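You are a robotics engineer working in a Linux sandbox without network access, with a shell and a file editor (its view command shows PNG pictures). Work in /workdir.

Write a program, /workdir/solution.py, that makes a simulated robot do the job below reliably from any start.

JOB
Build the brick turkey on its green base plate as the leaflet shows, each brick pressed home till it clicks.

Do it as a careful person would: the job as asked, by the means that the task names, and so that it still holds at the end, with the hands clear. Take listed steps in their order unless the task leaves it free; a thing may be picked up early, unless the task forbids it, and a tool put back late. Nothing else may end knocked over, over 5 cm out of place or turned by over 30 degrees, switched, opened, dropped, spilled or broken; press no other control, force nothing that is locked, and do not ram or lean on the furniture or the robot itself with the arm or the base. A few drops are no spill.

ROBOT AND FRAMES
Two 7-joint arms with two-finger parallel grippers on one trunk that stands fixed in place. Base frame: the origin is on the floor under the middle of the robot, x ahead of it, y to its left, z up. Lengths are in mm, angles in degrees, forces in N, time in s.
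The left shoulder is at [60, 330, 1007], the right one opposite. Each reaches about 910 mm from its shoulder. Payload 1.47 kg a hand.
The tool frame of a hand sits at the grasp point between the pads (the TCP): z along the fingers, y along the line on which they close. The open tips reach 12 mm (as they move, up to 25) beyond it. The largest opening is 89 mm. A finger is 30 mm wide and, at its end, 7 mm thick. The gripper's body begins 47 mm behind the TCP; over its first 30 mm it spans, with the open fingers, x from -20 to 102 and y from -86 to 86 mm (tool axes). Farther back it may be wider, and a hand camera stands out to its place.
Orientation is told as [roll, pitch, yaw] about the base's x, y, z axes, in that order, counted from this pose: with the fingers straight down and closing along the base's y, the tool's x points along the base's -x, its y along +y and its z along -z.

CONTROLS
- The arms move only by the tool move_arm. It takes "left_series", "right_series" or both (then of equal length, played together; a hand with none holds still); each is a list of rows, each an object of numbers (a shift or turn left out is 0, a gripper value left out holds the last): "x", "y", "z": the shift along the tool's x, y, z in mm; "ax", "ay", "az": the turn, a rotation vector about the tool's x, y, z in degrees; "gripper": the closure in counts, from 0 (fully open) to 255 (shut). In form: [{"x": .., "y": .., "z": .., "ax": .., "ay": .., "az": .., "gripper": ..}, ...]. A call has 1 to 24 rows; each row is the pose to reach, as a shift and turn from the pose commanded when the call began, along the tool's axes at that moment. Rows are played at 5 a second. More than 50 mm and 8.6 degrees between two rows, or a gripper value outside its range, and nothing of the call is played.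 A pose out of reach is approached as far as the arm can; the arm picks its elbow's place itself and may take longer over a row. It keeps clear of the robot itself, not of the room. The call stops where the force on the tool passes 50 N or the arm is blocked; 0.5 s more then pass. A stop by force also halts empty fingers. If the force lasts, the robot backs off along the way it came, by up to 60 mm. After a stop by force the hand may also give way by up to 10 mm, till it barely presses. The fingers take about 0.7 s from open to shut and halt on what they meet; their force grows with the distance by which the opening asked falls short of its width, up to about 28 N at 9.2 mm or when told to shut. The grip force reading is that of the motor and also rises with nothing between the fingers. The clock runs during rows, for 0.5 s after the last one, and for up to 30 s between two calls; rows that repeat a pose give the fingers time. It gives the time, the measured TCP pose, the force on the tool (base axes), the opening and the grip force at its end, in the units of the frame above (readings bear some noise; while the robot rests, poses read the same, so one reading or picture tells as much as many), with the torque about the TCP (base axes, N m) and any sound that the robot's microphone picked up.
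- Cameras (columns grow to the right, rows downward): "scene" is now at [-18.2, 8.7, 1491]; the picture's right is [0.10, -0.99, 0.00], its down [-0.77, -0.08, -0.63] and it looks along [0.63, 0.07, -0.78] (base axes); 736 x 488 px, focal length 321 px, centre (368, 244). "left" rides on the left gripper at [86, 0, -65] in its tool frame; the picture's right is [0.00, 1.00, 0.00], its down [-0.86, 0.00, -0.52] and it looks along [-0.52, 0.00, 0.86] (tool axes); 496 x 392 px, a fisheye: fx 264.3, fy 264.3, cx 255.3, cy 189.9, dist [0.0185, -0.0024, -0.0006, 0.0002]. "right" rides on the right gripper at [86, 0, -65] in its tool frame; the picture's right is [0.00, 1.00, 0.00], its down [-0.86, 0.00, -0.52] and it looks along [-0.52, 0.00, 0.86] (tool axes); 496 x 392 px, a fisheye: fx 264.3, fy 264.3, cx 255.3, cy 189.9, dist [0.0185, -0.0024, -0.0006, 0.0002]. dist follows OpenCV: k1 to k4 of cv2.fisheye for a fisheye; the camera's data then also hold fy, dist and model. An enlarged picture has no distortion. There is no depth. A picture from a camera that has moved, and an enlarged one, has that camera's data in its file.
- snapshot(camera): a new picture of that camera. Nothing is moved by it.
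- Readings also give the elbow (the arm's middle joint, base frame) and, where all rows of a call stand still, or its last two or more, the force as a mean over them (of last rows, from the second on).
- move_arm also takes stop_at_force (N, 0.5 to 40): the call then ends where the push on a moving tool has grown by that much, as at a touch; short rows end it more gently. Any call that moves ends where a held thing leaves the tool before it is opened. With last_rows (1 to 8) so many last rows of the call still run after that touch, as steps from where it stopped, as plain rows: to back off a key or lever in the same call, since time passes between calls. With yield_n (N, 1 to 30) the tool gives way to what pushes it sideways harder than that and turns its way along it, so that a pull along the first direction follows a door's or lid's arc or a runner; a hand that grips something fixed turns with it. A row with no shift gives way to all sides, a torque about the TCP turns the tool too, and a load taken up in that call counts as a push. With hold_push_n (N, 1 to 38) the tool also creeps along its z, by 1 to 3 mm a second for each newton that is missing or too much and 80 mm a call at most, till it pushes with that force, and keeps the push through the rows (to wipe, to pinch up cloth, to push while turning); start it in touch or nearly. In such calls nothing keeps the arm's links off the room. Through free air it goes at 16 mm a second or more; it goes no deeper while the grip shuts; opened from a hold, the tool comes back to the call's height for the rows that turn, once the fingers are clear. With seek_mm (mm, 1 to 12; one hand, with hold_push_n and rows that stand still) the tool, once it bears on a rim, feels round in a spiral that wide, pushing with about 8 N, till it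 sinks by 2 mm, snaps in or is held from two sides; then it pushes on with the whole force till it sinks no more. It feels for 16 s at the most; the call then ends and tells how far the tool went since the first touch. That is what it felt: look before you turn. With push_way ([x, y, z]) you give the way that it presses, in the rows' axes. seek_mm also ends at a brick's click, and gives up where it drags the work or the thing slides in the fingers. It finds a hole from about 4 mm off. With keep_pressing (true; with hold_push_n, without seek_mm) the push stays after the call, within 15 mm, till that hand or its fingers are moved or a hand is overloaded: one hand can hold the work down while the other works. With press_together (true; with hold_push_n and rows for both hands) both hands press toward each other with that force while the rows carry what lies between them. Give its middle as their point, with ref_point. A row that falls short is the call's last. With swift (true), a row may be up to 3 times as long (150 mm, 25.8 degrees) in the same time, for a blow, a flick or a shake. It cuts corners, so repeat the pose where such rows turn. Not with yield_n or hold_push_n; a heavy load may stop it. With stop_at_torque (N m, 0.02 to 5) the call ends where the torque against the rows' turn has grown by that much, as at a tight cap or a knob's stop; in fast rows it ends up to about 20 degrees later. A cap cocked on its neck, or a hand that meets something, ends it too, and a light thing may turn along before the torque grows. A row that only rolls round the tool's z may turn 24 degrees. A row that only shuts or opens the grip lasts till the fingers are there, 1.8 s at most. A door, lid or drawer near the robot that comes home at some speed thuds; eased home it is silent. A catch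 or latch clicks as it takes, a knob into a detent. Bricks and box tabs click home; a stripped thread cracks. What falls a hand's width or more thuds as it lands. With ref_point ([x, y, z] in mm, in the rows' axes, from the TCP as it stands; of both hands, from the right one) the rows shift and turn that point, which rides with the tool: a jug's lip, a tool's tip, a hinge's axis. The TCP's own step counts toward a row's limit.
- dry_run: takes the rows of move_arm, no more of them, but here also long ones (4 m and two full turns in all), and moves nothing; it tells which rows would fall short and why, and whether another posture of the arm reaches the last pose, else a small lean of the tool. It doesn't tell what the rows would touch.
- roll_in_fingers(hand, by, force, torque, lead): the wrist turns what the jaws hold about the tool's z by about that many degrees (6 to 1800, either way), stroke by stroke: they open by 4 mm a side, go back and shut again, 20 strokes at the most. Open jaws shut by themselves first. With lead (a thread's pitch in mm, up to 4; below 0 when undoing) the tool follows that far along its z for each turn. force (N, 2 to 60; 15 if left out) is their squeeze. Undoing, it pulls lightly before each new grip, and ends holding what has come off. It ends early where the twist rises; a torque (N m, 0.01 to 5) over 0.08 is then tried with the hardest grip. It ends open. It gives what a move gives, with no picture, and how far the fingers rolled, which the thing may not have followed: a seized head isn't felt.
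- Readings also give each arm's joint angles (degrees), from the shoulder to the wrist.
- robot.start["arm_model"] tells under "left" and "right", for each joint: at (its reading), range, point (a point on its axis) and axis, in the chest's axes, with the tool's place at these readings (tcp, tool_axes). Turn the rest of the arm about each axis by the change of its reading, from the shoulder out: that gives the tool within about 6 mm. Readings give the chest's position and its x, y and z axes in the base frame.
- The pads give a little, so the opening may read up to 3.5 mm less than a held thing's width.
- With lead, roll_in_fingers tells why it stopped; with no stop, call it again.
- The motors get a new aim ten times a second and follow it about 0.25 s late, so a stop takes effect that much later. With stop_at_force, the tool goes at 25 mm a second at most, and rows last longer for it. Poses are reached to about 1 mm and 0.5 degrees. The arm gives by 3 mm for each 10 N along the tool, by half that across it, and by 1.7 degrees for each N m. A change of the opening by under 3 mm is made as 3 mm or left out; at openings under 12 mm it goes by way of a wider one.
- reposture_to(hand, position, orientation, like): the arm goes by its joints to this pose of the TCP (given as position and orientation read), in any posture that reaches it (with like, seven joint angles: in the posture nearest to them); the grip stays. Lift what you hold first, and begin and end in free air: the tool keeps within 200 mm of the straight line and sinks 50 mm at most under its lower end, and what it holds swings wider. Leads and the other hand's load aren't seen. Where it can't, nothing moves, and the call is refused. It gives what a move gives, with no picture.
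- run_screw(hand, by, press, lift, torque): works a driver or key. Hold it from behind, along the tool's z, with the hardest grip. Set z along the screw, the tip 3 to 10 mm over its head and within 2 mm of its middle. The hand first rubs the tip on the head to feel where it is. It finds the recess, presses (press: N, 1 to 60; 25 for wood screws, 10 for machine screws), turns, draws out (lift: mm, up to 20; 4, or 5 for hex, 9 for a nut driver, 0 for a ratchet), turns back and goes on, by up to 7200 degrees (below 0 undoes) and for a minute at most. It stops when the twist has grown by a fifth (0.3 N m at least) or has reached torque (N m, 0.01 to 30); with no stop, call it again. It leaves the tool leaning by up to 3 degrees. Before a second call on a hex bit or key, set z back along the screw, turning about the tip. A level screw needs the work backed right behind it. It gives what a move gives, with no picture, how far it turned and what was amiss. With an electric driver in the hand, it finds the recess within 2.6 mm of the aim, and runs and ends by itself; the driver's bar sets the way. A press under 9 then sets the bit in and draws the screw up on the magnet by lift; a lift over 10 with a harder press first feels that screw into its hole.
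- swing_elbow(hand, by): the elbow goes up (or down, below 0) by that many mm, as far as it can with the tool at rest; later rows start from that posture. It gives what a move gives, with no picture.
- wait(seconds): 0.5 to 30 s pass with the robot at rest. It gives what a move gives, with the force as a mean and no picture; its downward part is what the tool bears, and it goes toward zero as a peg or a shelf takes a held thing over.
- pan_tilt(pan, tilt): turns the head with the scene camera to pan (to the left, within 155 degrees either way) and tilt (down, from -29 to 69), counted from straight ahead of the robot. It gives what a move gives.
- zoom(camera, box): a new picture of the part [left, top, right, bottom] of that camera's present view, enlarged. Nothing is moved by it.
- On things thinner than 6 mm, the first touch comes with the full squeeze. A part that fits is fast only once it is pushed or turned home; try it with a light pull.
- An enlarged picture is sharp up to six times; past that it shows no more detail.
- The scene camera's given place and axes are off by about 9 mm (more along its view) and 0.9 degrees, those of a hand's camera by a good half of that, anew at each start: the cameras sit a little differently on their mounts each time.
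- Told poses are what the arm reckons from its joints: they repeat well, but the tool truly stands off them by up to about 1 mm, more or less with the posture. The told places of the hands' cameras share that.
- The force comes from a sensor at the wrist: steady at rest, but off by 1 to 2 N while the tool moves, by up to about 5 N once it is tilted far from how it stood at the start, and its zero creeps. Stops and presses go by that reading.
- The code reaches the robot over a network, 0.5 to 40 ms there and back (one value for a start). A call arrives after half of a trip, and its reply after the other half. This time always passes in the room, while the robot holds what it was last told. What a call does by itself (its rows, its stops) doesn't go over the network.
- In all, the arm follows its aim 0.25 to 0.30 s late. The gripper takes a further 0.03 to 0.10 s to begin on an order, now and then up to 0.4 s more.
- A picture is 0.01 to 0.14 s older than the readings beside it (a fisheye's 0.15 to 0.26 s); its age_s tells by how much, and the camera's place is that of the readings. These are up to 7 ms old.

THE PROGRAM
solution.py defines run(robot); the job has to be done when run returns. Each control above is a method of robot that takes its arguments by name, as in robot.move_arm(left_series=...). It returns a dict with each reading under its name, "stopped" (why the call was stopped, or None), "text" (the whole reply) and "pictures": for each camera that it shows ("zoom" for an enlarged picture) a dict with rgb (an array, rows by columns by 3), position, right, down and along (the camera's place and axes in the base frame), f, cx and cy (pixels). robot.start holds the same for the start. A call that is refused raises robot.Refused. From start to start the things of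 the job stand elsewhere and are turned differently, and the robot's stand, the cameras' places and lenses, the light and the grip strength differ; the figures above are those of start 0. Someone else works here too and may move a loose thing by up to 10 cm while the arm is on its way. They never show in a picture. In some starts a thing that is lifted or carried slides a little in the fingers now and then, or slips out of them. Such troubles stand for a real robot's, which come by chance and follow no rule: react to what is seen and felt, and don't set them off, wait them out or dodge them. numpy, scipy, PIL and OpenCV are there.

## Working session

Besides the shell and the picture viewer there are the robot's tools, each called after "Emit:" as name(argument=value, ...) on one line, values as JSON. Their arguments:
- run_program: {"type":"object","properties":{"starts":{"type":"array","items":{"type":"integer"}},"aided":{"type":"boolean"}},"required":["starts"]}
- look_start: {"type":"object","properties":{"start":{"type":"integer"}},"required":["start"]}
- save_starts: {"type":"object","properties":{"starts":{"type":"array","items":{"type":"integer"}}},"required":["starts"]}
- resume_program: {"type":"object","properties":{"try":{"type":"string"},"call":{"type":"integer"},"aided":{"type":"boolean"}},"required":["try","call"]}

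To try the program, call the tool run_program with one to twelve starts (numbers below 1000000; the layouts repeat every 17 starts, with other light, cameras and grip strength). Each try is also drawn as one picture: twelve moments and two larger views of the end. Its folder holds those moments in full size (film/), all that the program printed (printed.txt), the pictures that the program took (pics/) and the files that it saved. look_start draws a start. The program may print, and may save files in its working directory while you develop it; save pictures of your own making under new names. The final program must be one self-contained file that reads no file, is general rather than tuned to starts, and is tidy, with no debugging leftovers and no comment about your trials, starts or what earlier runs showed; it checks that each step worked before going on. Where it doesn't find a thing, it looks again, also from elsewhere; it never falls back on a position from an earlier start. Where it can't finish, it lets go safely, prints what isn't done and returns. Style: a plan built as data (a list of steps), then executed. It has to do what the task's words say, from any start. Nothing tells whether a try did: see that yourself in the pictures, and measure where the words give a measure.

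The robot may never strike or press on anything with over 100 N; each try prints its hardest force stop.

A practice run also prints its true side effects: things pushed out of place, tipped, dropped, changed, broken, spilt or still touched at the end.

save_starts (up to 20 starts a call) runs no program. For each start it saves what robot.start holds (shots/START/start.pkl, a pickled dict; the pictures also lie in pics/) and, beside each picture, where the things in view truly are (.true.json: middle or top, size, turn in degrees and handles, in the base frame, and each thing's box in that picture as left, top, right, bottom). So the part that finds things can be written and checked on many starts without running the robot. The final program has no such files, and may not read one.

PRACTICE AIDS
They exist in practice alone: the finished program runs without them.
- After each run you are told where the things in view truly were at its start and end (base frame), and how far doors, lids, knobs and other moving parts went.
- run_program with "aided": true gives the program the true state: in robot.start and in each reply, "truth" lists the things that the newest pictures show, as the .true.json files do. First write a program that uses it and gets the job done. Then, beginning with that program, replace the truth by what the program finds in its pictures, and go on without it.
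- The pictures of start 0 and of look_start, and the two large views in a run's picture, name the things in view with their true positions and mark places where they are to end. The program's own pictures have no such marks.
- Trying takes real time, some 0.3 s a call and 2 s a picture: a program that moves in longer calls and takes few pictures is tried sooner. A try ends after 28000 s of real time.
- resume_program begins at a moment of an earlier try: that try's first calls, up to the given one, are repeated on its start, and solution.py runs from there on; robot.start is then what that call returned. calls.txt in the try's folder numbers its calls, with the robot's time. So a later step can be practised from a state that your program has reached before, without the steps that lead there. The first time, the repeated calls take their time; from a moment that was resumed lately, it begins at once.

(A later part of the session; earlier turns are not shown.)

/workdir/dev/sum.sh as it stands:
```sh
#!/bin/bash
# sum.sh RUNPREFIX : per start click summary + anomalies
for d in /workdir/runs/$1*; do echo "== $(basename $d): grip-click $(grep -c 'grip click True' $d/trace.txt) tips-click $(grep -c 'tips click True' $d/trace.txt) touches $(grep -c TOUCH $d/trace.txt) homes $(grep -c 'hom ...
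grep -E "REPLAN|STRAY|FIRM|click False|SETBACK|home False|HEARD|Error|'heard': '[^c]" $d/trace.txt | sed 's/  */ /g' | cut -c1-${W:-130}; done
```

```bash
cd /workdir && dev/sum.sh 029 | grep -v STRAY | cut -c1-150 | head -120; grep -n "50 N\|passes\|blocked" runs/029*/trace.txt | sed 's/  */ /g' | cut -c1-420
```

```text
== 029_start18: grip-click 12 tips-click 3 touches 17 homes 15 setdowns 2
[142 #85] PRESSED step 2 (orange 2x4 plate) grip click False [ 0.01 0.68 2.64 -0.59 0.59 -0.1 ]
[184 #113] PRESSED step 3 (brown 2x4 brick) grip click False [ 0.1 1.16 -2.13 -0.26 0.25 0.14]
[208 #128] SETBACK in pick the brown 2x4 brick isn't where it was
[451 #278] PRESSED step 7 (yellow sloped brick) grip click False [-0.38 0.26 2.83 -0.43 0.43 0.36]
== 029_start62: grip-click 12 tips-click 2 touches 15 homes 15 setdowns 1
[111 #70] PRESSED step 2 (orange 2x4 plate) grip click False [-0.9 -0.17 2.75 -0.18 0.38 0.28]
[122 #79] PRESSED step 2 (orange 2x4 plate) tips click False 
[135 #89] PRESSED step 2 (orange 2x4 plate) tips click False 
[147 #99] PRESSED step 2 (orange 2x4 plate) tips click False 
[429 #289] PRESSED step 7 (yellow sloped brick) grip click False [ 0.31 0.11 -0.27 0.1 0.61 -0.17]
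[493 #331] PRESSED step 9 (yellow 2x3 plate) grip click False [-0.09 -0.1 0.32 -0.14 0.55 -0.06]
== 029_start63: grip-click 14 tips-click 1 touches 16 homes 15 setdowns 3
[123 #77] PRESSED step 2 (orange 2x4 plate) grip click False [ 0.4 -0.25 2.71 0.09 -0.42 -0.05]
[401 #250] SETBACK in pick the yellow sloped brick isn't where it was
== 029_start64: grip-click 14 tips-click 1 touches 17 homes 15 setdowns 1
[132 #80] PRESSED step 2 (orange 2x4 plate) grip click False [ 0.4 0.58 2.84 -0.5 -0.11 0.02]
[149 #93] SETBACK in pick the brown 2x4 brick isn't where it was
[549 #349] PRESSED step 10 (brown 2x2 brick) grip click False [ 0.31 -1.29 2.64 -0.34 0.08 0.21]
[552 #353] home False [28.2, 37.3, 12.3, 77.7, -8.2, 65.8, 7.2]
== 029_start65: grip-click 14 tips-click 1 touches 17 homes 15 setdowns 0
[97 #64] PRESSED step 2 (orange 2x4 plate) grip click False [ 0.27 -0.2 3.28 0.1 0.1 0.11]
[269 #179] SETBACK in attach stopped in row 8 (right hand): the held thing left the tool; the commanded pose is now the measured o
[437 #293] move l 1 [558.4, 74.4, 823.8] [0.2, -0.2, 171.8] F [0.0, 0.1, -0.3] w 39.6 0.1 {'heard': 'pop'}
[438 #294] FIRM_UP
[448 #299] PRESSED step 8 (red 2x2 brick) tips click False 
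[457 #305] PRESSED step 8 (red 2x2 brick) tips click False 
[467 #311] PRESSED step 8 (red 2x2 brick) tips click False 
[479 #318] PRESSED step 8 (red 2x2 brick) tips click False 
== 029_start66: grip-click 12 tips-click 3 touches 16 homes 15 setdowns 8
[152 #97] PRESSED step 2 (orange 2x4 plate) grip click False [-0.46 -0.38 3.46 0.49 0.31 -0.16]
[188 #122] PRESSED step 3 (brown 2x4 brick) grip click False [-0.7 -0.02 -1.9 -0.01 0.51 -0.03]
[213 #139] SETBACK in attach stopped in row 12 (left hand): the held thing left the tool; the commanded pose is now the measured o
[266 #171] SETBACK in pick the fingers met something beside the red 2x3 brick
[290 #183] SETBACK in pick the fingers met something beside the red 2x3 brick
[421 #266] PRESSED step 5 (brown 2x4 brick) grip click False [ 0.38 0.03 0.09 -0.38 0.32 -0.3 ]
== 029_start67: grip-click 13 tips-click 2 touches 15 homes 15 setdowns 2
[129 #82] PRESSED step 2 (orange 2x4 plate) grip click False [-0.61 -0.01 2.85 0.4 0.4 0.22]
[166 #111] PRESSED step 3 (brown 2x4 brick) grip click False [-0.17 -0.01 -2.49 0.08 0.37 0.15]
== 029_start68: grip-click 14 tips-click 1 touches 16 homes 15 setdowns 4
[119 #72] PRESSED step 2 (orange 2x4 plate) grip click False [-0.32 -0.1 2.29 0.19 0.31 -0.28]
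[482 #306] SETBACK in set_down stopped in row 5 (left hand): the held thing left the tool; the commanded pose is now the measured 
== 029_start69: grip-click 14 tips-click 1 touches 15 homes 15 setdowns 2
[124 #75] PRESSED step 2 (orange 2x4 plate) grip click False [-0.68 0.04 2.74 -0.21 0.1 -0.38]
== 029_start70: grip-click 13 tips-click 2 touches 15 homes 15 setdowns 0
[114 #70] PRESSED step 2 (orange 2x4 plate) grip click False [-0.37 -0.92 3.15 -0.42 0.08 -0.03]
[178 #111] PRESSED step 3 (brown 2x4 brick) grip click False [-0.03 -0.31 -2.53 -0.66 0.31 0.43]
== 029_start71: grip-click 13 tips-click 2 touches 15 homes 15 setdowns 0
[102 #65] PRESSED step 2 (orange 2x4 plate) grip click False [ 0.13 0.51 3.02 -0.09 -0.01 0.02]
[121 #78] SETBACK in pick the brown 2x4 brick isn't where it was
[317 #199] SETBACK in attach stopped in row 11 (left hand): the held thing left the tool; the commanded pose is now the measured o
[501 #315] PRESSED step 9 (yellow 2x3 plate) grip click False [-0.12 0.78 0.5 -0.74 -0.21 -0.16]
== 029_start72: grip-click 14 tips-click 1 touches 15 homes 15 setdowns 2
[156 #95] PRESSED step 2 (orange 2x4 plate) grip click False [ 0.08 0.46 3.03 -0.11 0.11 -0.01]
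runs/029_start66/trace.txt:142:[166 #107] move l 20 {'stop_at_force': 28.0} [631.3, 36.2, 789.5] [0.1, 0.5, 176.8] F [-0.5, 0.6, 1.1] w 0.0 22.0 stopped in row 14 (left hand): the force on the tool passed its limit at 50 N (the readings are from after the stop); the commanded pose is now the measured one {'heard': 'click', 'stops so far': '1, the hardest at 50 N'}
runs/029_start66/trace.txt:144:[167 #108] move l 1 [631.2, 35.9, 815.9] [0.2, 0.5, 176.7] F [-0.3, 0.2, -0.6] w 0.0 22.6 {'stops so far': '1, the hardest at 50 N'}
runs/029_start66/trace.txt:149:[170 #109] move l 12 [618.8, 170.6, 820.2] [0.5, 0.0, -119.3] F [-0.4, 0.2, -0.3] w 75.7 0.0 {'stops so far': '1, the hardest at 50 N'}
runs/029_start66/trace.txt:151:[172 #112] move l 1 [618.8, 171.3, 801.0] [0.5, 0.0, -119.9] F [-0.3, -0.1, 0.1] w 76.0 0.0 {'stops so far': '1, the hardest at 50 N'}
runs/029_start66/trace.txt:152:[173 #113] move l 6 {'stop_at_force': 5} [618.9, 170.9, 775.8] [0.5, 0.0, -119.9] F [-0.3, 0.2, -0.1] w 75.7 0.0 {'stops so far': '1, the hardest at 50 N'}
runs/029_start66/trace.txt:153:[175 #114] move l 1 [619.2, 170.5, 775.8] [0.5, 0.0, -119.9] F [-0.3, 0.4, -0.1] w 63.6 27.8 {'stops so far': '1, the hardest at 50 N'}
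runs/029_start66/trace.txt:156:[177 #115] move l 10 [630.5, 2.0, 805.9] [0.8, -0.1, -93.2] F [-0.4, -0.1, -0.7] w 63.6 27.7 {'stops so far': '1, the hardest at 50 N'}
runs/029_start66/trace.txt:160:[180 #118] move l 1 [630.1, 1.1, 803.5] [0.4, -0.3, -92.7] F [-0.5, -0.1, -0.2] w 63.6 27.9 {'stops so far': '1, the hardest at 50 N'}
runs/029_start66/trace.txt:161:[181 #119] move l 3 {'stop_at_force': 5.0} [630.3, 1.4, 787.7] [0.4, -0.3, -92.7] F [-0.3, 0.2, -0.2] w 63.6 28.1 {'stops so far': '1, the hardest at 50 N'}
runs/029_start66/trace.txt:162:[182 #120] move l 2 [630.1, 4.1, 788.7] [0.6, 0.4, -92.7] F [0.0, 0.2, -0.3] w 63.6 27.7 {'stops so far': '1, the hardest at 50 N'}
runs/029_start66/trace.txt:164:[183 #121] move l 7 {'stop_at_force': 2.5} [629.9, 3.9, 785.7] [0.7, 0.3, -92.7] F [0.3, 0.0, 0.1] w 63.6 27.5 stopped in row 5 ( {'stops so far': '1, the hardest at 50 N'}
runs/029_start66/trace.txt:166:[188 #122] move l 20 {'stop_at_force': 28.0} [630.5, 4.2, 780.6] [1.0, 0.0, -92.8] F [-1.1, 0.1, 1.7] w 63.6 27.6 stopped in row 20 {'stops so far': '1, the hardest at 50 N'}
runs/029_start66/trace.txt:168:[189 #123] move l 1 [631.7, 4.5, 779.5] [0.9, 0.1, -92.8] F [0.0, 0.0, -0.3] w 71.6 0.0 {'stops so far': '1, the hardest at 50 N'}
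runs/029_start66/trace.txt:169:[191 #124] move l 1 [632.7, 5.0, 817.7] [0.9, 0.1, -92.8] F [-0.4, 0.2, -0.4] w 71.6 0.0 {'stops so far': '1, the hardest at 50 N'}
runs/029_start66/trace.txt:174:[194 #127] move l 1 [631.1, 4.7, 830.1] [0.1, 0.1, -92.7] F [0.0, 0.0, -0.5] w 71.6 0.1 {'stops so far': '1, the hardest at 50 N'}
runs/029_start66/trace.txt:175:[195 #128] move l 1 [631.5, 4.8, 829.7] [0.1, 0.1, -92.8] F [-0.1, 0.2, -0.4] w 0.0 22.9 {'stops so far': '1, the hardest at 50 N'}
runs/029_start66/trace.txt:176:[196 #129] move l 1 [630.9, 5.2, 810.0] [0.1, 0.1, -92.8] F [-0.1, 0.2, -0.2] w 0.0 23.6 {'stops so far': '1, the hardest at 50 N'}
runs/029_start66/trace.txt:177:[198 #130] move l 9 {'stop_at_force': 3} [631.3, 5.1, 802.6] [0.1, 0.1, -92.8] F [-0.4, 0.1, 0.1] w 0.0 21.8 stopped in row 7 ( {'stops so far': '1, the hardest at 50 N'}
runs/029_start66/trace.txt:178:[201 #131] move l 20 {'stop_at_force': 28.0} [631.1, 5.6, 802.2] [0.5, 0.0, -92.8] F [-0.5, 0.1, 0.7] w 0.0 23.0 stopped in row 17 {'heard': 'click', 'stops so far': '1, the hardest at 50 N'}
runs/029_start66/trace.txt:180:[202 #132] move l 1 [629.9, 4.2, 829.9] [0.0, 0.2, -92.8] F [-0.1, 0.2, 0.2] w 0.0 22.5 {'stops so far': '1, the hardest at 50 N'}
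runs/029_start66/trace.txt:185:[205 #133] move l 11 [714.9, 362.3, 821.2] [-0.3, 0.0, -76.5] F [-0.1, 0.0, -0.4] w 75.1 0.2 {'stops so far': '1, the hardest at 50 N'}
runs/029_start66/trace.txt:187:[207 #136] move l 1 [713.6, 361.7, 801.6] [-0.4, 0.0, -76.5] F [-0.2, 0.0, -0.1] w 75.1 0.0 {'stops so far': '1, the hardest at 50 N'}
runs/029_start66/trace.txt:188:[209 #137] move l 6 {'stop_at_force': 5} [713.4, 361.6, 775.1] [-0.2, 0.1, -76.7] F [-0.2, 0.0, -0.3] w 75.1 0.1 {'stops so far': '1, the hardest at 50 N'}
runs/029_start66/trace.txt:189:[210 #138] move l 1 [713.6, 361.6, 775.4] [-0.2, 0.1, -76.7] F [-0.5, -0.1, 2.3] w 63.6 28.3 {'stops so far': '1, the hardest at 50 N'}
runs/029_start66/trace.txt:192:[213 #139] move l 15 [663.3, 41.8, 829.4] [-0.3, 0.2, -89.9] F [-0.4, -0.3, -0.2] w 0.0 22.0 stopped in row 12 (left hand): the held thing left the tool; the commanded pose is now the measured one {'stops so far': '1, the hardest at 50 N'}
runs/029_start66/trace.txt:195:[214 #140] move l 1 [663.4, 42.3, 830.4] [-0.3, 0.2, -89.9] F [-0.2, 0.0, -0.1] w 0.0 21.9 {'stops so far': '1, the hardest at 50 N'}
runs/029_start66/trace.txt:197:[218 #141] move l 20 [284.1, 501.0, 991.7] [-0.1, 0.2, 127.2] F [-0.1, -0.1, -0.5] w 0.0 22.6 {'stops so far': '1, the hardest at 50 N'}
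runs/029_start66/trace.txt:198:[219 #142] move l 1 [260.0, 500.0, 1000.0] [-0.1, 0.1, 120.1] F [-0.3, 0.1, -0.2] w 0.0 22.6 {'stops so far': '1, the hardest at 50 N'}
runs/029_start66/trace.txt:217:[236 #149] move l 20 [690.2, 126.2, 830.3] [-0.7, -1.8, 93.6] F [-0.1, 0.1, -0.2] w 75.1 0.1 {'stops so far': '1, the hardest at 50 N'}
runs/029_start66/trace.txt:218:[237 #150] move l 1 [690.7, 126.1, 821.9] [-0.7, -1.8, 93.6] F [-0.2, -0.1, -0.1] w 75.1 0.1 {'stops so far': '1, the hardest at 50 N'}
runs/029_start66/trace.txt:220:[239 #153] move l 1 [691.5, 126.2, 801.5] [-0.2, 0.0, 93.5] F [-0.3, 0.1, 0.0] w 75.1 0.0 {'stops so far': '1, the hardest at 50 N'}
runs/029_start66/trace.txt:221:[241 #154] move l 6 {'stop_at_force': 5} [691.5, 126.8, 775.6] [-0.1, -0.1, 93.6] F [-0.1, -0.1, -0.3] w 75.1 0.1 {'stops so far': '1, the hardest at 50 N'}
runs/029_start66/trace.txt:222:[242 #155] move l 1 [691.5, 126.7, 775.9] [-0.2, -0.1, 93.6] F [0.0, -0.1, -0.2] w 63.9 27.3 {'stops so far': '1, the hardest at 50 N'}
runs/029_start66/trace.txt:225:[244 #156] move l 10 [625.4, -30.0, 819.8] [-0.1, -0.1, 86.9] F [0.2, 0.0, 0.2] w 63.9 27.8 {'stops so far': '1, the hardest at 50 N'}
runs/029_start66/trace.txt:229:[247 #159] move l 1 [629.2, -30.5, 813.8] [-0.1, 0.0, 87.7] F [0.0, 0.1, -0.2] w 63.9 27.5 {'stops so far': '1, the hardest at 50 N'}
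runs/029_start66/trace.txt:230:[248 #160] move l 6 {'stop_at_force': 5.0} [629.4, -30.4, 788.3] [-0.1, -0.1, 87.7] F [-0.3, 0.0, -0.4] w 63.9 27.2 {'stops so far': '1, the hardest at 50 N'}
runs/029_start66/trace.txt:231:[249 #161] move l 2 [628.6, -27.7, 788.7] [-0.1, -0.1, 87.7] F [0.0, 0.1, -0.5] w 63.9 27.9 {'stops so far': '1, the hardest at 50 N'}
runs/029_start66/trace.txt:232:[250 #162] move l 2 [629.1, -28.0, 787.9] [-0.1, -0.1, 87.7] F [-0.1, -0.1, -0.1] w 63.9 27.2 {'stops so far': '1, the hardest at 50 N'}
runs/029_start66/trace.txt:234:[252 #163] move l 8 {'stop_at_force': 2.5} [629.3, -27.8, 785.8] [-0.2, 0.0, 87.7] F [0.1, 0.0, 0.0] w 63.9 28.1 stopped in row 5 ( {'stops so far': '1, the hardest at 50 N'}
runs/029_start66/trace.txt:236:[256 #164] move l 20 {'stop_at_force': 28.0} [628.6, -28.2, 779.7] [-0.8, 0.0, 87.6] F [0.1, -0.5, 0.6] w 63.6 27.6 stopped in row 20 {'heard': 'click', 'stops so far': '1, the hardest at 50 N'}
runs/029_start66/trace.txt:238:[258 #165] move l 1 [628.5, -28.3, 779.6] [-0.7, -0.2, 87.8] F [-0.2, 0.0, -0.4] w 71.6 0.1 {'stops so far': '1, the hardest at 50 N'}
runs/029_start66/trace.txt:239:[259 #166] move l 1 [628.1, -28.1, 817.4] [-0.7, -0.2, 87.8] F [-0.2, 0.1, -0.3] w 71.6 0.1 {'stops so far': '1, the hardest at 50 N'}
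runs/029_start66/trace.txt:244:[263 #167] move l 12 [752.0, 272.6, 826.0] [-0.6, -0.2, 76.7] F [-0.4, -0.1, -0.3] w 43.5 0.1 {'stops so far': '1, the hardest at 50 N'}
runs/029_start66/trace.txt:246:[265 #170] move l 1 [752.5, 273.9, 805.3] [0.0, 0.1, 76.7] F [-0.8, 0.0, -1.0] w 43.5 0.0 {'stops so far': '1, the hardest at 50 N'}
runs/029_start66/trace.txt:247:[266 #171] move l 5 {'stop_at_force': 5} [752.7, 273.0, 795.1] [0.0, 0.1, 76.7] F [-0.3, 0.0, 0.3] w 43.5 0.4 stopped in row 4 ( {'stops so far': '1, the hardest at 50 N'}
runs/029_start66/trace.txt:250:[268 #172] move l 1 [752.0, 273.3, 829.0] [0.0, 0.1, 76.7] F [-0.2, 0.3, -0.5] w 43.5 0.1 {'stops so far': '1, the hardest at 50 N'}
runs/029_start66/trace.txt:252:[273 #173] move l 17 [260.4, 499.5, 1000.9] [0.1, 0.0, 120.1] F [-0.1, 0.1, -0.1] w 43.5 0.1 {'stops so far': '1, the hardest at 50 N'}
runs/029_start66/trace.txt:270:[286 #179] move l 19 [753.0, 273.3, 825.5] [-0.4, -0.2, 76.7] F [-0.4, 0.1, -0.4] w 43.5 0.1 {'stops so far': '1, the hardest at 50 N'}
runs/029_start66/trace.txt:272:[289 #182] move l 1 [752.7, 273.8, 805.4] [0.1, 0.0, 76.7] F [-0.3, -0.4, -0.6] w 43.5 0.1 {'stops so far': '1, the hardest at 50 N'}
runs/029_start66/trace.txt:273:[290 #183] move l 5 {'stop_at_force': 5} [753.6, 274.1, 795.3] [-0.1, 0.0, 76.7] F [-0.3, -0.2, 0.8] w 43.5 0.2 stopped in row 4 ( {'stops so far': '1, the hardest at 50 N'}
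runs/029_start66/trace.txt:276:[292 #184] move l 1 [752.6, 274.2, 828.4] [0.0, 0.0, 76.7] F [-0.4, 0.2, -0.1] w 43.5 0.0 {'stops so far': '1, the hardest at 50 N'}
runs/029_start66/trace.txt:278:[296 #185] move l 17 [260.6, 499.8, 1000.9] [0.0, -0.1, 119.8] F [0.1, 0.0, -0.3] w 43.5 0.1 {'stops so far': '1, the hardest at 50 N'}
runs/029_start66/trace.txt:296:[310 #191] move l 19 [753.5, 273.4, 825.9] [-0.8, -0.2, 76.7] F [-0.2, -0.1, -0.1] w 43.5 0.1 {'stops so far': '1, the hardest at 50 N'}
runs/029_start66/trace.txt:298:[312 #194] move l 1 [753.0, 274.4, 805.4] [-0.1, -0.3, 76.7] F [-0.4, -0.1, -0.5] w 43.5 0.2 {'stops so far': '1, the hardest at 50 N'}
runs/029_start66/trace.txt:299:[314 #195] move l 5 {'stop_at_force': 5} [753.1, 273.9, 780.8] [-0.1, -0.3, 76.7] F [0.1, -0.1, -0.1] w 43.5 0.1 {'stops so far': '1, the hardest at 50 N'}
runs/029_start66/trace.txt:300:[315 #196] move l 1 [753.1, 273.9, 781.0] [-0.1, -0.3, 76.7] F [0.0, -0.2, -0.1] w 31.6 27.6 {'stops so far': '1, the hardest at 50 N'}
runs/029_start66/trace.txt:303:[319 #197] move l 18 [644.1, -28.7, 826.6] [0.0, -0.2, 176.6] F [-0.1, -0.1, 0.0] w 31.6 27.8 {'stops so far': '1, the hardest at 50 N'}
runs/029_start66/trace.txt:307:[321 #200] move l 1 [648.7, -27.9, 824.9] [0.0, -0.3, 176.6] F [0.2, 0.2, -0.3] w 31.6 27.6 {'stops so far': '1, the hardest at 50 N'}
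runs/029_start66/trace.txt:311:[324 #203] move l 1 [649.1, -28.0, 820.6] [0.0, -0.3, 176.6] F [0.2, 0.1, -0.4] w 31.6 27.8 {'stops so far': '1, the hardest at 50 N'}
< truncated lines 115-706 >
...71/trace.txt:389:[409 #260] move l 7 {'stop_at_force': 2.5} [539.3, -42.2, 846.4] [-0.1, 0.1, 46.9] F [0.5, -0.1, 0.5] w 31.6 28.2 stopped in row 5 ( {'stops so far': '1, the hardest at 50 N'}
runs/029_start71/trace.txt:391:[413 #261] move l 20 {'stop_at_force': 19} [539.2, -42.2, 843.3] [-0.6, -0.1, 46.9] F [0.5, 0.0, 0.7] w 31.6 27.6 stopped in row 17 {'heard': 'click', 'stops so far': '1, the hardest at 50 N'}
runs/029_start71/trace.txt:393:[414 #262] move l 1 [540.2, -41.9, 843.1] [-0.6, -0.1, 46.9] F [0.5, -0.2, 0.2] w 39.7 0.0 {'stops so far': '1, the hardest at 50 N'}
runs/029_start71/trace.txt:394:[415 #263] move l 1 [540.6, -41.6, 881.3] [-0.5, -0.1, 46.9] F [-0.1, -0.4, -1.0] w 39.7 0.1 {'stops so far': '1, the hardest at 50 N'}
runs/029_start71/trace.txt:399:[418 #264] move l 11 [657.4, 252.3, 824.0] [-0.2, -0.5, 40.0] F [0.2, 0.0, 0.1] w 43.5 0.1 {'stops so far': '1, the hardest at 50 N'}
runs/029_start71/trace.txt:401:[420 #267] move l 1 [656.1, 252.5, 804.0] [0.1, -0.1, 40.5] F [0.5, -0.5, 0.2] w 43.5 0.0 {'stops so far': '1, the hardest at 50 N'}
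runs/029_start71/trace.txt:402:[422 #268] move l 5 {'stop_at_force': 5} [656.1, 252.7, 778.9] [0.2, -0.1, 40.5] F [-0.1, -0.6, -0.1] w 43.5 0.0 {'stops so far': '1, the hardest at 50 N'}
runs/029_start71/trace.txt:403:[423 #269] move l 1 [657.0, 252.8, 778.8] [0.2, -0.1, 40.5] F [-0.2, -0.2, 0.0] w 31.6 28.1 {'stops so far': '1, the hardest at 50 N'}
runs/029_start71/trace.txt:406:[426 #270] move l 11 [610.0, 31.5, 880.4] [0.0, -0.1, 46.4] F [0.5, -0.2, 0.3] w 31.6 27.5 {'stops so far': '1, the hardest at 50 N'}
runs/029_start71/trace.txt:410:[428 #273] move l 1 [608.4, 30.7, 876.2] [0.0, -0.1, 47.0] F [0.3, -0.3, 0.5] w 31.6 28.0 {'stops so far': '1, the hardest at 50 N'}
runs/029_start71/trace.txt:411:[430 #274] move l 6 {'stop_at_force': 5.0} [608.6, 30.8, 848.9] [0.0, -0.1, 47.0] F [0.3, -0.4, 0.3] w 31.6 27.5 {'stops so far': '1, the hardest at 50 N'}
runs/029_start71/trace.txt:412:[431 #275] move l 2 [606.8, 29.0, 848.5] [0.8, -0.1, 46.9] F [-0.1, -0.4, 0.5] w 31.6 28.5 {'stops so far': '1, the hardest at 50 N'}
runs/029_start71/trace.txt:414:[432 #276] move l 7 {'stop_at_force': 2.5} [607.0, 29.1, 846.2] [0.7, -0.1, 47.0] F [0.7, -0.4, 0.2] w 31.6 28.5 stopped in row 5 ( {'stops so far': '1, the hardest at 50 N'}
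runs/029_start71/trace.txt:416:[437 #277] move l 20 {'stop_at_force': 19} [606.8, 29.1, 842.8] [0.2, -0.1, 47.0] F [0.5, -0.4, 0.6] w 31.6 27.8 stopped in row 17 {'heard': 'click', 'stops so far': '1, the hardest at 50 N'}
runs/029_start71/trace.txt:418:[438 #278] move l 1 [606.6, 29.6, 842.8] [0.4, -0.2, 47.0] F [0.2, -0.3, 0.2] w 39.7 0.1 {'stops so far': '1, the hardest at 50 N'}
runs/029_start71/trace.txt:419:[439 #279] move l 1 [605.6, 30.2, 881.3] [0.4, -0.2, 47.0] F [0.2, -0.4, 0.3] w 39.7 0.1 {'stops so far': '1, the hardest at 50 N'}
runs/029_start71/trace.txt:424:[444 #280] move l 17 [621.8, 355.5, 825.4] [-0.5, 0.0, 166.7] F [-0.1, -0.5, 0.1] w 43.5 0.1 {'stops so far': '1, the hardest at 50 N'}
runs/029_start71/trace.txt:426:[446 #283] move l 1 [620.3, 356.2, 805.0] [-0.1, 0.2, 166.7] F [0.4, -0.6, 0.7] w 43.5 0.1 {'stops so far': '1, the hardest at 50 N'}
runs/029_start71/trace.txt:427:[448 #284] move l 6 {'stop_at_force': 5} [620.1, 356.2, 779.4] [0.0, 0.1, 166.7] F [0.1, -0.2, -0.1] w 43.5 0.0 {'stops so far': '1, the hardest at 50 N'}
runs/029_start71/trace.txt:428:[449 #285] move l 1 [620.1, 356.3, 779.6] [0.0, 0.1, 166.7] F [0.0, -0.2, -0.1] w 31.6 27.3 {'stops so far': '1, the hardest at 50 N'}
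runs/029_start71/trace.txt:431:[453 #286] move l 16 [601.1, -34.2, 880.5] [0.1, -0.2, 136.4] F [0.6, -0.1, 0.2] w 31.6 27.3 {'stops so far': '1, the hardest at 50 N'}
runs/029_start71/trace.txt:435:[456 #289] move l 1 [601.1, -32.6, 880.9] [-0.2, -2.3, 137.2] F [0.5, -0.4, 0.3] w 31.6 27.4 {'stops so far': '1, the hardest at 50 N'}
runs/029_start71/trace.txt:436:[458 #290] move l 10 {'stop_at_force': 5.0} [601.3, -33.1, 834.8] [-0.2, -2.3, 137.2] F [0.2, -0.1, 0.1] w 31.6 27.7 {'stops so far': '1, the hardest at 50 N'}
runs/029_start71/trace.txt:437:[460 #291] move l 2 [599.7, -31.2, 835.3] [0.2, -2.5, 137.2] F [0.1, -0.2, -0.1] w 31.6 27.6 {'stops so far': '1, the hardest at 50 N'}
runs/029_start71/trace.txt:438:[460 #292] move l 2 [600.2, -31.4, 835.0] [0.2, -2.5, 137.2] F [0.2, -0.2, 0.3] w 31.6 27.3 {'stops so far': '1, the hardest at 50 N'}
runs/029_start71/trace.txt:440:[462 #293] move l 7 {'stop_at_force': 2.5} [600.2, -31.4, 831.6] [0.2, -2.5, 137.1] F [0.5, -0.4, 0.5] w 31.6 27.3 stopped in row 5 ( {'stops so far': '1, the hardest at 50 N'}
runs/029_start71/trace.txt:442:[466 #294] move l 20 {'stop_at_force': 28.0} [599.9, -30.7, 828.4] [0.1, -1.7, 137.2] F [-0.4, 0.1, 1.6] w 31.6 27.4 stopped in row 18 {'heard': 'click', 'stops so far': '1, the hardest at 50 N'}
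runs/029_start71/trace.txt:444:[467 #295] move l 1 [600.6, -30.4, 827.6] [0.2, -1.8, 137.3] F [0.2, -0.5, 0.3] w 39.7 0.0 {'stops so far': '1, the hardest at 50 N'}
runs/029_start71/trace.txt:445:[469 #296] move l 1 [600.6, -30.1, 866.2] [0.2, -1.8, 137.2] F [0.1, -0.6, -0.1] w 39.7 0.0 {'stops so far': '1, the hardest at 50 N'}
runs/029_start71/trace.txt:450:[474 #297] move l 20 [466.3, 413.5, 812.4] [0.6, 0.2, -96.7] F [-0.2, -0.2, 0.1] w 43.5 0.0 {'stops so far': '1, the hardest at 50 N'}
runs/029_start71/trace.txt:452:[476 #300] move l 1 [464.1, 414.7, 790.2] [0.1, 0.0, -96.7] F [-0.2, -0.7, 0.0] w 43.5 0.2 {'stops so far': '1, the hardest at 50 N'}
runs/029_start71/trace.txt:453:[479 #301] move l 11 {'stop_at_force': 3} [464.5, 414.1, 764.0] [0.0, 0.0, -96.7] F [-0.3, -0.6, 0.4] w 43.5 0.7 stopped in row 11 {'stops so far': '1, the hardest at 50 N'}
runs/029_start71/trace.txt:454:[480 #302] move l 2 [463.4, 414.3, 765.8] [0.0, 0.0, -96.2] F [0.2, -0.2, 0.0] w 43.5 0.2 {'stops so far': '1, the hardest at 50 N'}
runs/029_start71/trace.txt:455:[482 #303] move l 1 [463.4, 414.3, 765.8] [0.0, 0.0, -96.2] F [0.2, -0.3, 0.0] w 31.6 27.9 {'stops so far': '1, the hardest at 50 N'}
runs/029_start71/trace.txt:458:[486 #304] move l 20 [599.1, -31.2, 882.9] [0.2, -0.2, 137.0] F [-0.1, -0.8, -0.2] w 31.6 27.8 {'stops so far': '1, the hardest at 50 N'}
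runs/029_start71/trace.txt:459:[487 #305] move l 1 [599.6, -31.3, 874.7] [0.2, -0.2, 137.1] F [-0.3, -0.3, -0.2] w 31.6 28.3 {'stops so far': '1, the hardest at 50 N'}
runs/029_start71/trace.txt:463:[490 #308] move l 1 [600.6, -29.8, 870.9] [0.2, -0.2, 137.1] F [-0.5, -0.6, -0.3] w 31.6 27.5 {'stops so far': '1, the hardest at 50 N'}
runs/029_start71/trace.txt:464:[492 #309] move l 6 {'stop_at_force': 5.0} [600.1, -30.3, 843.5] [0.2, -0.2, 137.1] F [0.2, -0.6, -0.4] w 31.6 28.0 {'stops so far': '1, the hardest at 50 N'}
runs/029_start71/trace.txt:465:[492 #310] move l 2 [598.3, -28.2, 844.1] [0.2, -0.2, 137.1] F [0.0, -0.7, 0.2] w 31.6 28.1 {'stops so far': '1, the hardest at 50 N'}
runs/029_start71/trace.txt:466:[494 #311] move l 2 [598.2, -29.4, 843.6] [-0.2, 0.2, 137.6] F [0.2, -0.8, 0.1] w 31.6 27.9 {'stops so far': '1, the hardest at 50 N'}
runs/029_start71/trace.txt:467:[494 #312] move l 2 [597.9, -29.0, 843.4] [-0.2, 0.1, 137.6] F [-0.3, -0.2, -0.2] w 31.6 27.9 {'stops so far': '1, the hardest at 50 N'}
runs/029_start71/trace.txt:468:[495 #313] move l 2 [597.8, -29.0, 843.6] [-0.2, 0.1, 137.1] F [0.0, -0.6, -0.1] w 31.6 27.8 {'stops so far': '1, the hardest at 50 N'}
runs/029_start71/trace.txt:470:[497 #314] move l 7 {'stop_at_force': 2.5} [598.0, -28.9, 841.3] [-0.2, 0.1, 137.1] F [0.2, -0.6, 0.4] w 31.6 27.4 stopped in row 4 ( {'stops so far': '1, the hardest at 50 N'}
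runs/029_start71/trace.txt:472:[501 #315] move l 20 {'stop_at_force': 17} [596.8, -28.1, 838.1] [-0.2, 0.7, 137.1] F [-0.2, -0.8, 1.2] w 31.6 27.8 stopped in row 17 {'stops so far': '1, the hardest at 50 N'}
runs/029_start71/trace.txt:474:[502 #316] move l 1 [596.9, -27.2, 837.9] [-0.2, 0.4, 137.2] F [-0.2, -0.3, 0.0] w 39.7 0.1 {'stops so far': '1, the hardest at 50 N'}
runs/029_start71/trace.txt:475:[504 #317] move l 1 [596.8, -26.2, 877.6] [-0.2, 0.4, 137.1] F [-0.1, -0.5, 0.0] w 39.7 0.0 {'stops so far': '1, the hardest at 50 N'}
runs/029_start71/trace.txt:480:[506 #320] move l 1 [596.3, -27.5, 873.3] [0.2, 0.0, 137.2] F [0.0, -0.2, 0.3] w 39.7 0.1 {'stops so far': '1, the hardest at 50 N'}
runs/029_start71/trace.txt:481:[507 #321] move l 1 [596.3, -27.5, 873.3] [0.2, 0.0, 137.2] F [0.1, -0.1, 0.1] w 0.0 22.6 {'stops so far': '1, the hardest at 50 N'}
runs/029_start71/trace.txt:482:[508 #322] move l 1 [596.5, -27.8, 855.1] [0.2, 0.1, 137.1] F [-0.1, -0.4, 0.4] w 0.0 22.7 {'stops so far': '1, the hardest at 50 N'}
runs/029_start71/trace.txt:483:[509 #323] move l 10 {'stop_at_force': 3} [596.0, -27.7, 847.5] [0.2, 0.0, 137.2] F [0.1, -0.3, 0.7] w 0.0 22.6 stopped in row 5 ( {'stops so far': '1, the hardest at 50 N'}
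runs/029_start71/trace.txt:484:[513 #324] move l 20 {'stop_at_force': 17} [595.6, -27.1, 847.0] [0.1, 0.2, 137.1] F [-0.8, -0.3, 1.4] w 0.0 23.0 stopped in row 15 {'heard': 'click', 'stops so far': '1, the hardest at 50 N'}
runs/029_start71/trace.txt:486:[513 #325] move l 1 [596.3, -27.2, 872.2] [-0.2, -0.3, 137.1] F [-0.8, -0.2, -0.7] w 0.0 22.3 {'stops so far': '1, the hardest at 50 N'}
runs/029_start71/trace.txt:491:[517 #326] move l 14 [616.6, 115.0, 825.5] [-0.1, 1.3, -151.2] F [0.0, -0.2, 0.2] w 42.9 0.1 {'stops so far': '1, the hardest at 50 N'}
runs/029_start71/trace.txt:493:[519 #329] move l 1 [616.5, 115.2, 806.0] [0.0, 0.2, -151.3] F [-0.3, 0.0, 0.3] w 42.9 0.1 {'stops so far': '1, the hardest at 50 N'}
runs/029_start71/trace.txt:494:[521 #330] move l 6 {'stop_at_force': 5} [615.4, 116.1, 780.8] [0.0, 0.2, -151.2] F [0.1, -0.1, 0.4] w 42.9 0.1 {'stops so far': '1, the hardest at 50 N'}
runs/029_start71/trace.txt:495:[522 #331] move l 2 [616.0, 116.1, 779.8] [-0.1, 0.1, -150.7] F [-0.1, -0.3, 0.4] w 42.9 0.1 {'stops so far': '1, the hardest at 50 N'}
runs/029_start71/trace.txt:496:[523 #332] move l 2 [615.9, 115.9, 780.2] [-0.1, 0.1, -150.7] F [0.0, -0.2, -0.5] w 42.9 0.1 {'stops so far': '1, the hardest at 50 N'}
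runs/029_start71/trace.txt:497:[524 #333] move l 2 [615.8, 115.0, 780.2] [-0.1, 0.1, -150.7] F [0.4, -0.5, 0.0] w 42.9 0.0 {'stops so far': '1, the hardest at 50 N'}
runs/029_start71/trace.txt:498:[526 #334] move l 1 [615.9, 115.0, 780.2] [-0.1, 0.1, -151.0] F [0.1, -0.3, 0.0] w 31.6 28.2 {'stops so far': '1, the hardest at 50 N'}
runs/029_start71/trace.txt:501:[529 #335] move l 16 [599.2, -30.7, 882.3] [0.1, 0.0, 136.8] F [-0.2, -0.4, 0.4] w 31.6 28.1 {'stops so far': '1, the hardest at 50 N'}
runs/029_start71/trace.txt:505:[532 #338] move l 1 [599.5, -29.3, 880.3] [0.1, 0.0, 136.9] F [-0.2, 0.1, 0.1] w 31.6 27.6 {'stops so far': '1, the hardest at 50 N'}
runs/029_start71/trace.txt:506:[534 #339] move l 5 {'stop_at_force': 5.0} [599.5, -29.1, 858.9] [0.1, 0.0, 136.9] F [0.1, -0.4, 0.0] w 31.6 27.5 {'stops so far': '1, the hardest at 50 N'}
runs/029_start71/trace.txt:507:[534 #340] move l 2 [597.6, -27.6, 859.5] [0.1, 0.0, 136.8] F [0.1, 0.0, 0.4] w 31.6 28.2 {'stops so far': '1, the hardest at 50 N'}
runs/029_start71/trace.txt:509:[536 #341] move l 7 {'stop_at_force': 2.5} [597.4, -27.2, 856.2] [0.1, 0.0, 136.9] F [0.2, -0.6, 0.2] w 31.6 27.9 stopped in row 5 ( {'stops so far': '1, the hardest at 50 N'}
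runs/029_start71/trace.txt:511:[541 #342] move l 20 {'stop_at_force': 28.0} [597.4, -26.8, 852.0] [-0.1, 0.9, 136.9] F [-0.2, -0.4, 0.4] w 31.6 27.9 stopped in row 20 {'heard': 'click', 'stops so far': '1, the hardest at 50 N'}
runs/029_start71/trace.txt:513:[542 #343] move l 1 [597.2, -25.7, 851.9] [-0.1, 0.7, 136.9] F [-0.2, -0.7, 0.0] w 39.7 0.0 {'stops so far': '1, the hardest at 50 N'}
runs/029_start71/trace.txt:514:[544 #344] move l 1 [596.7, -25.0, 889.6] [-0.1, 0.7, 136.9] F [-0.2, -0.5, 0.3] w 39.7 0.0 {'stops so far': '1, the hardest at 50 N'}
runs/029_start71/trace.txt:519:[548 #345] move l 15 [523.0, 98.6, 825.9] [1.0, 1.4, -127.8] F [0.2, -0.2, 0.0] w 43.5 0.1 {'stops so far': '1, the hardest at 50 N'}
runs/029_start71/trace.txt:521:[550 #348] move l 1 [522.0, 99.5, 804.4] [-0.2, 0.0, -127.2] F [-0.1, -0.1, 0.0] w 43.5 0.1 {'stops so far': '1, the hardest at 50 N'}
runs/029_start71/trace.txt:522:[552 #349] move l 5 {'stop_at_force': 5} [522.2, 98.9, 780.0] [-0.2, 0.0, -127.2] F [0.3, -0.2, 0.1] w 43.5 0.0 {'stops so far': '1, the hardest at 50 N'}
runs/029_start71/trace.txt:523:[553 #350] move l 1 [522.2, 98.9, 780.2] [-0.1, 0.0, -127.2] F [0.3, -0.1, 0.3] w 31.6 27.8 {'stops so far': '1, the hardest at 50 N'}
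runs/029_start71/trace.txt:526:[557 #351] move l 18 [595.0, -26.3, 888.2] [0.0, 0.0, 137.1] F [0.5, -0.7, 0.2] w 31.6 28.4 {'stops so far': '1, the hardest at 50 N'}
runs/029_start71/trace.txt:530:[560 #354] move l 1 [596.0, -25.0, 884.8] [0.0, 0.0, 136.6] F [0.1, -0.5, 0.3] w 31.6 27.7 {'stops so far': '1, the hardest at 50 N'}
runs/029_start71/trace.txt:531:[561 #355] move l 2 {'stop_at_force': 5.0} [595.5, -24.5, 875.5] [-0.3, -0.4, 136.6] F [0.0, -0.1, 0.3] w 31.6 27.9 {'stops so far': '1, the hardest at 50 N'}
runs/029_start71/trace.txt:532:[562 #356] move l 2 [595.4, -24.5, 876.7] [-0.3, -0.3, 136.6] F [0.0, -0.5, -0.2] w 31.6 27.3 {'stops so far': '1, the hardest at 50 N'}
runs/029_start71/trace.txt:533:[563 #357] move l 2 [595.2, -24.3, 876.9] [-0.3, -0.3, 136.6] F [0.2, -0.3, 0.1] w 31.6 28.3 {'stops so far': '1, the hardest at 50 N'}
runs/029_start71/trace.txt:534:[564 #358] move l 2 [595.5, -24.7, 876.4] [-0.3, -0.3, 136.6] F [0.4, 0.1, -0.1] w 31.6 27.9 {'stops so far': '1, the hardest at 50 N'}
runs/029_start71/trace.txt:536:[565 #359] move l 7 {'stop_at_force': 2.5} [595.2, -24.6, 873.5] [-0.3, -0.3, 136.6] F [0.4, -0.5, 0.3] w 31.6 27.8 stopped in row 5 ( {'stops so far': '1, the hardest at 50 N'}
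runs/029_start71/trace.txt:538:[570 #360] move l 20 {'stop_at_force': 28.0} [595.1, -25.0, 867.3] [-0.3, 0.4, 136.7] F [-0.6, 0.6, 1.1] w 31.6 27.3 stopped in row 20 {'heard': 'click', 'stops so far': '1, the hardest at 50 N'}
runs/029_start71/trace.txt:540:[571 #361] move l 1 [596.1, -25.3, 866.2] [-0.2, 0.3, 136.7] F [0.1, -0.2, -0.3] w 39.2 0.1 {'stops so far': '1, the hardest at 50 N'}
runs/029_start71/trace.txt:541:[572 #362] move l 1 [596.2, -24.9, 904.5] [-0.2, 0.2, 136.7] F [0.0, -0.2, -0.1] w 39.2 0.1 {'stops so far': '1, the hardest at 50 N'}
runs/029_start71/trace.txt:544:[573 #363] move l 1 [596.8, -25.4, 908.3] [-0.2, 0.3, 136.7] F [-0.1, -0.8, 0.4] w 39.2 0.0 {'stops so far': '1, the hardest at 50 N'}
runs/029_start71/trace.txt:545:[578 #364] move l 20 [285.7, 498.7, 995.7] [0.0, 0.3, 120.6] F [0.1, -0.6, -0.2] w 39.2 0.1 {'stops so far': '1, the hardest at 50 N'}
runs/029_start71/trace.txt:546:[578 #365] move l 1 [261.5, 500.1, 1000.7] [-0.2, 0.0, 119.8] F [0.1, 0.1, 0.2] w 39.2 0.1 {'stops so far': '1, the hardest at 50 N'}
```

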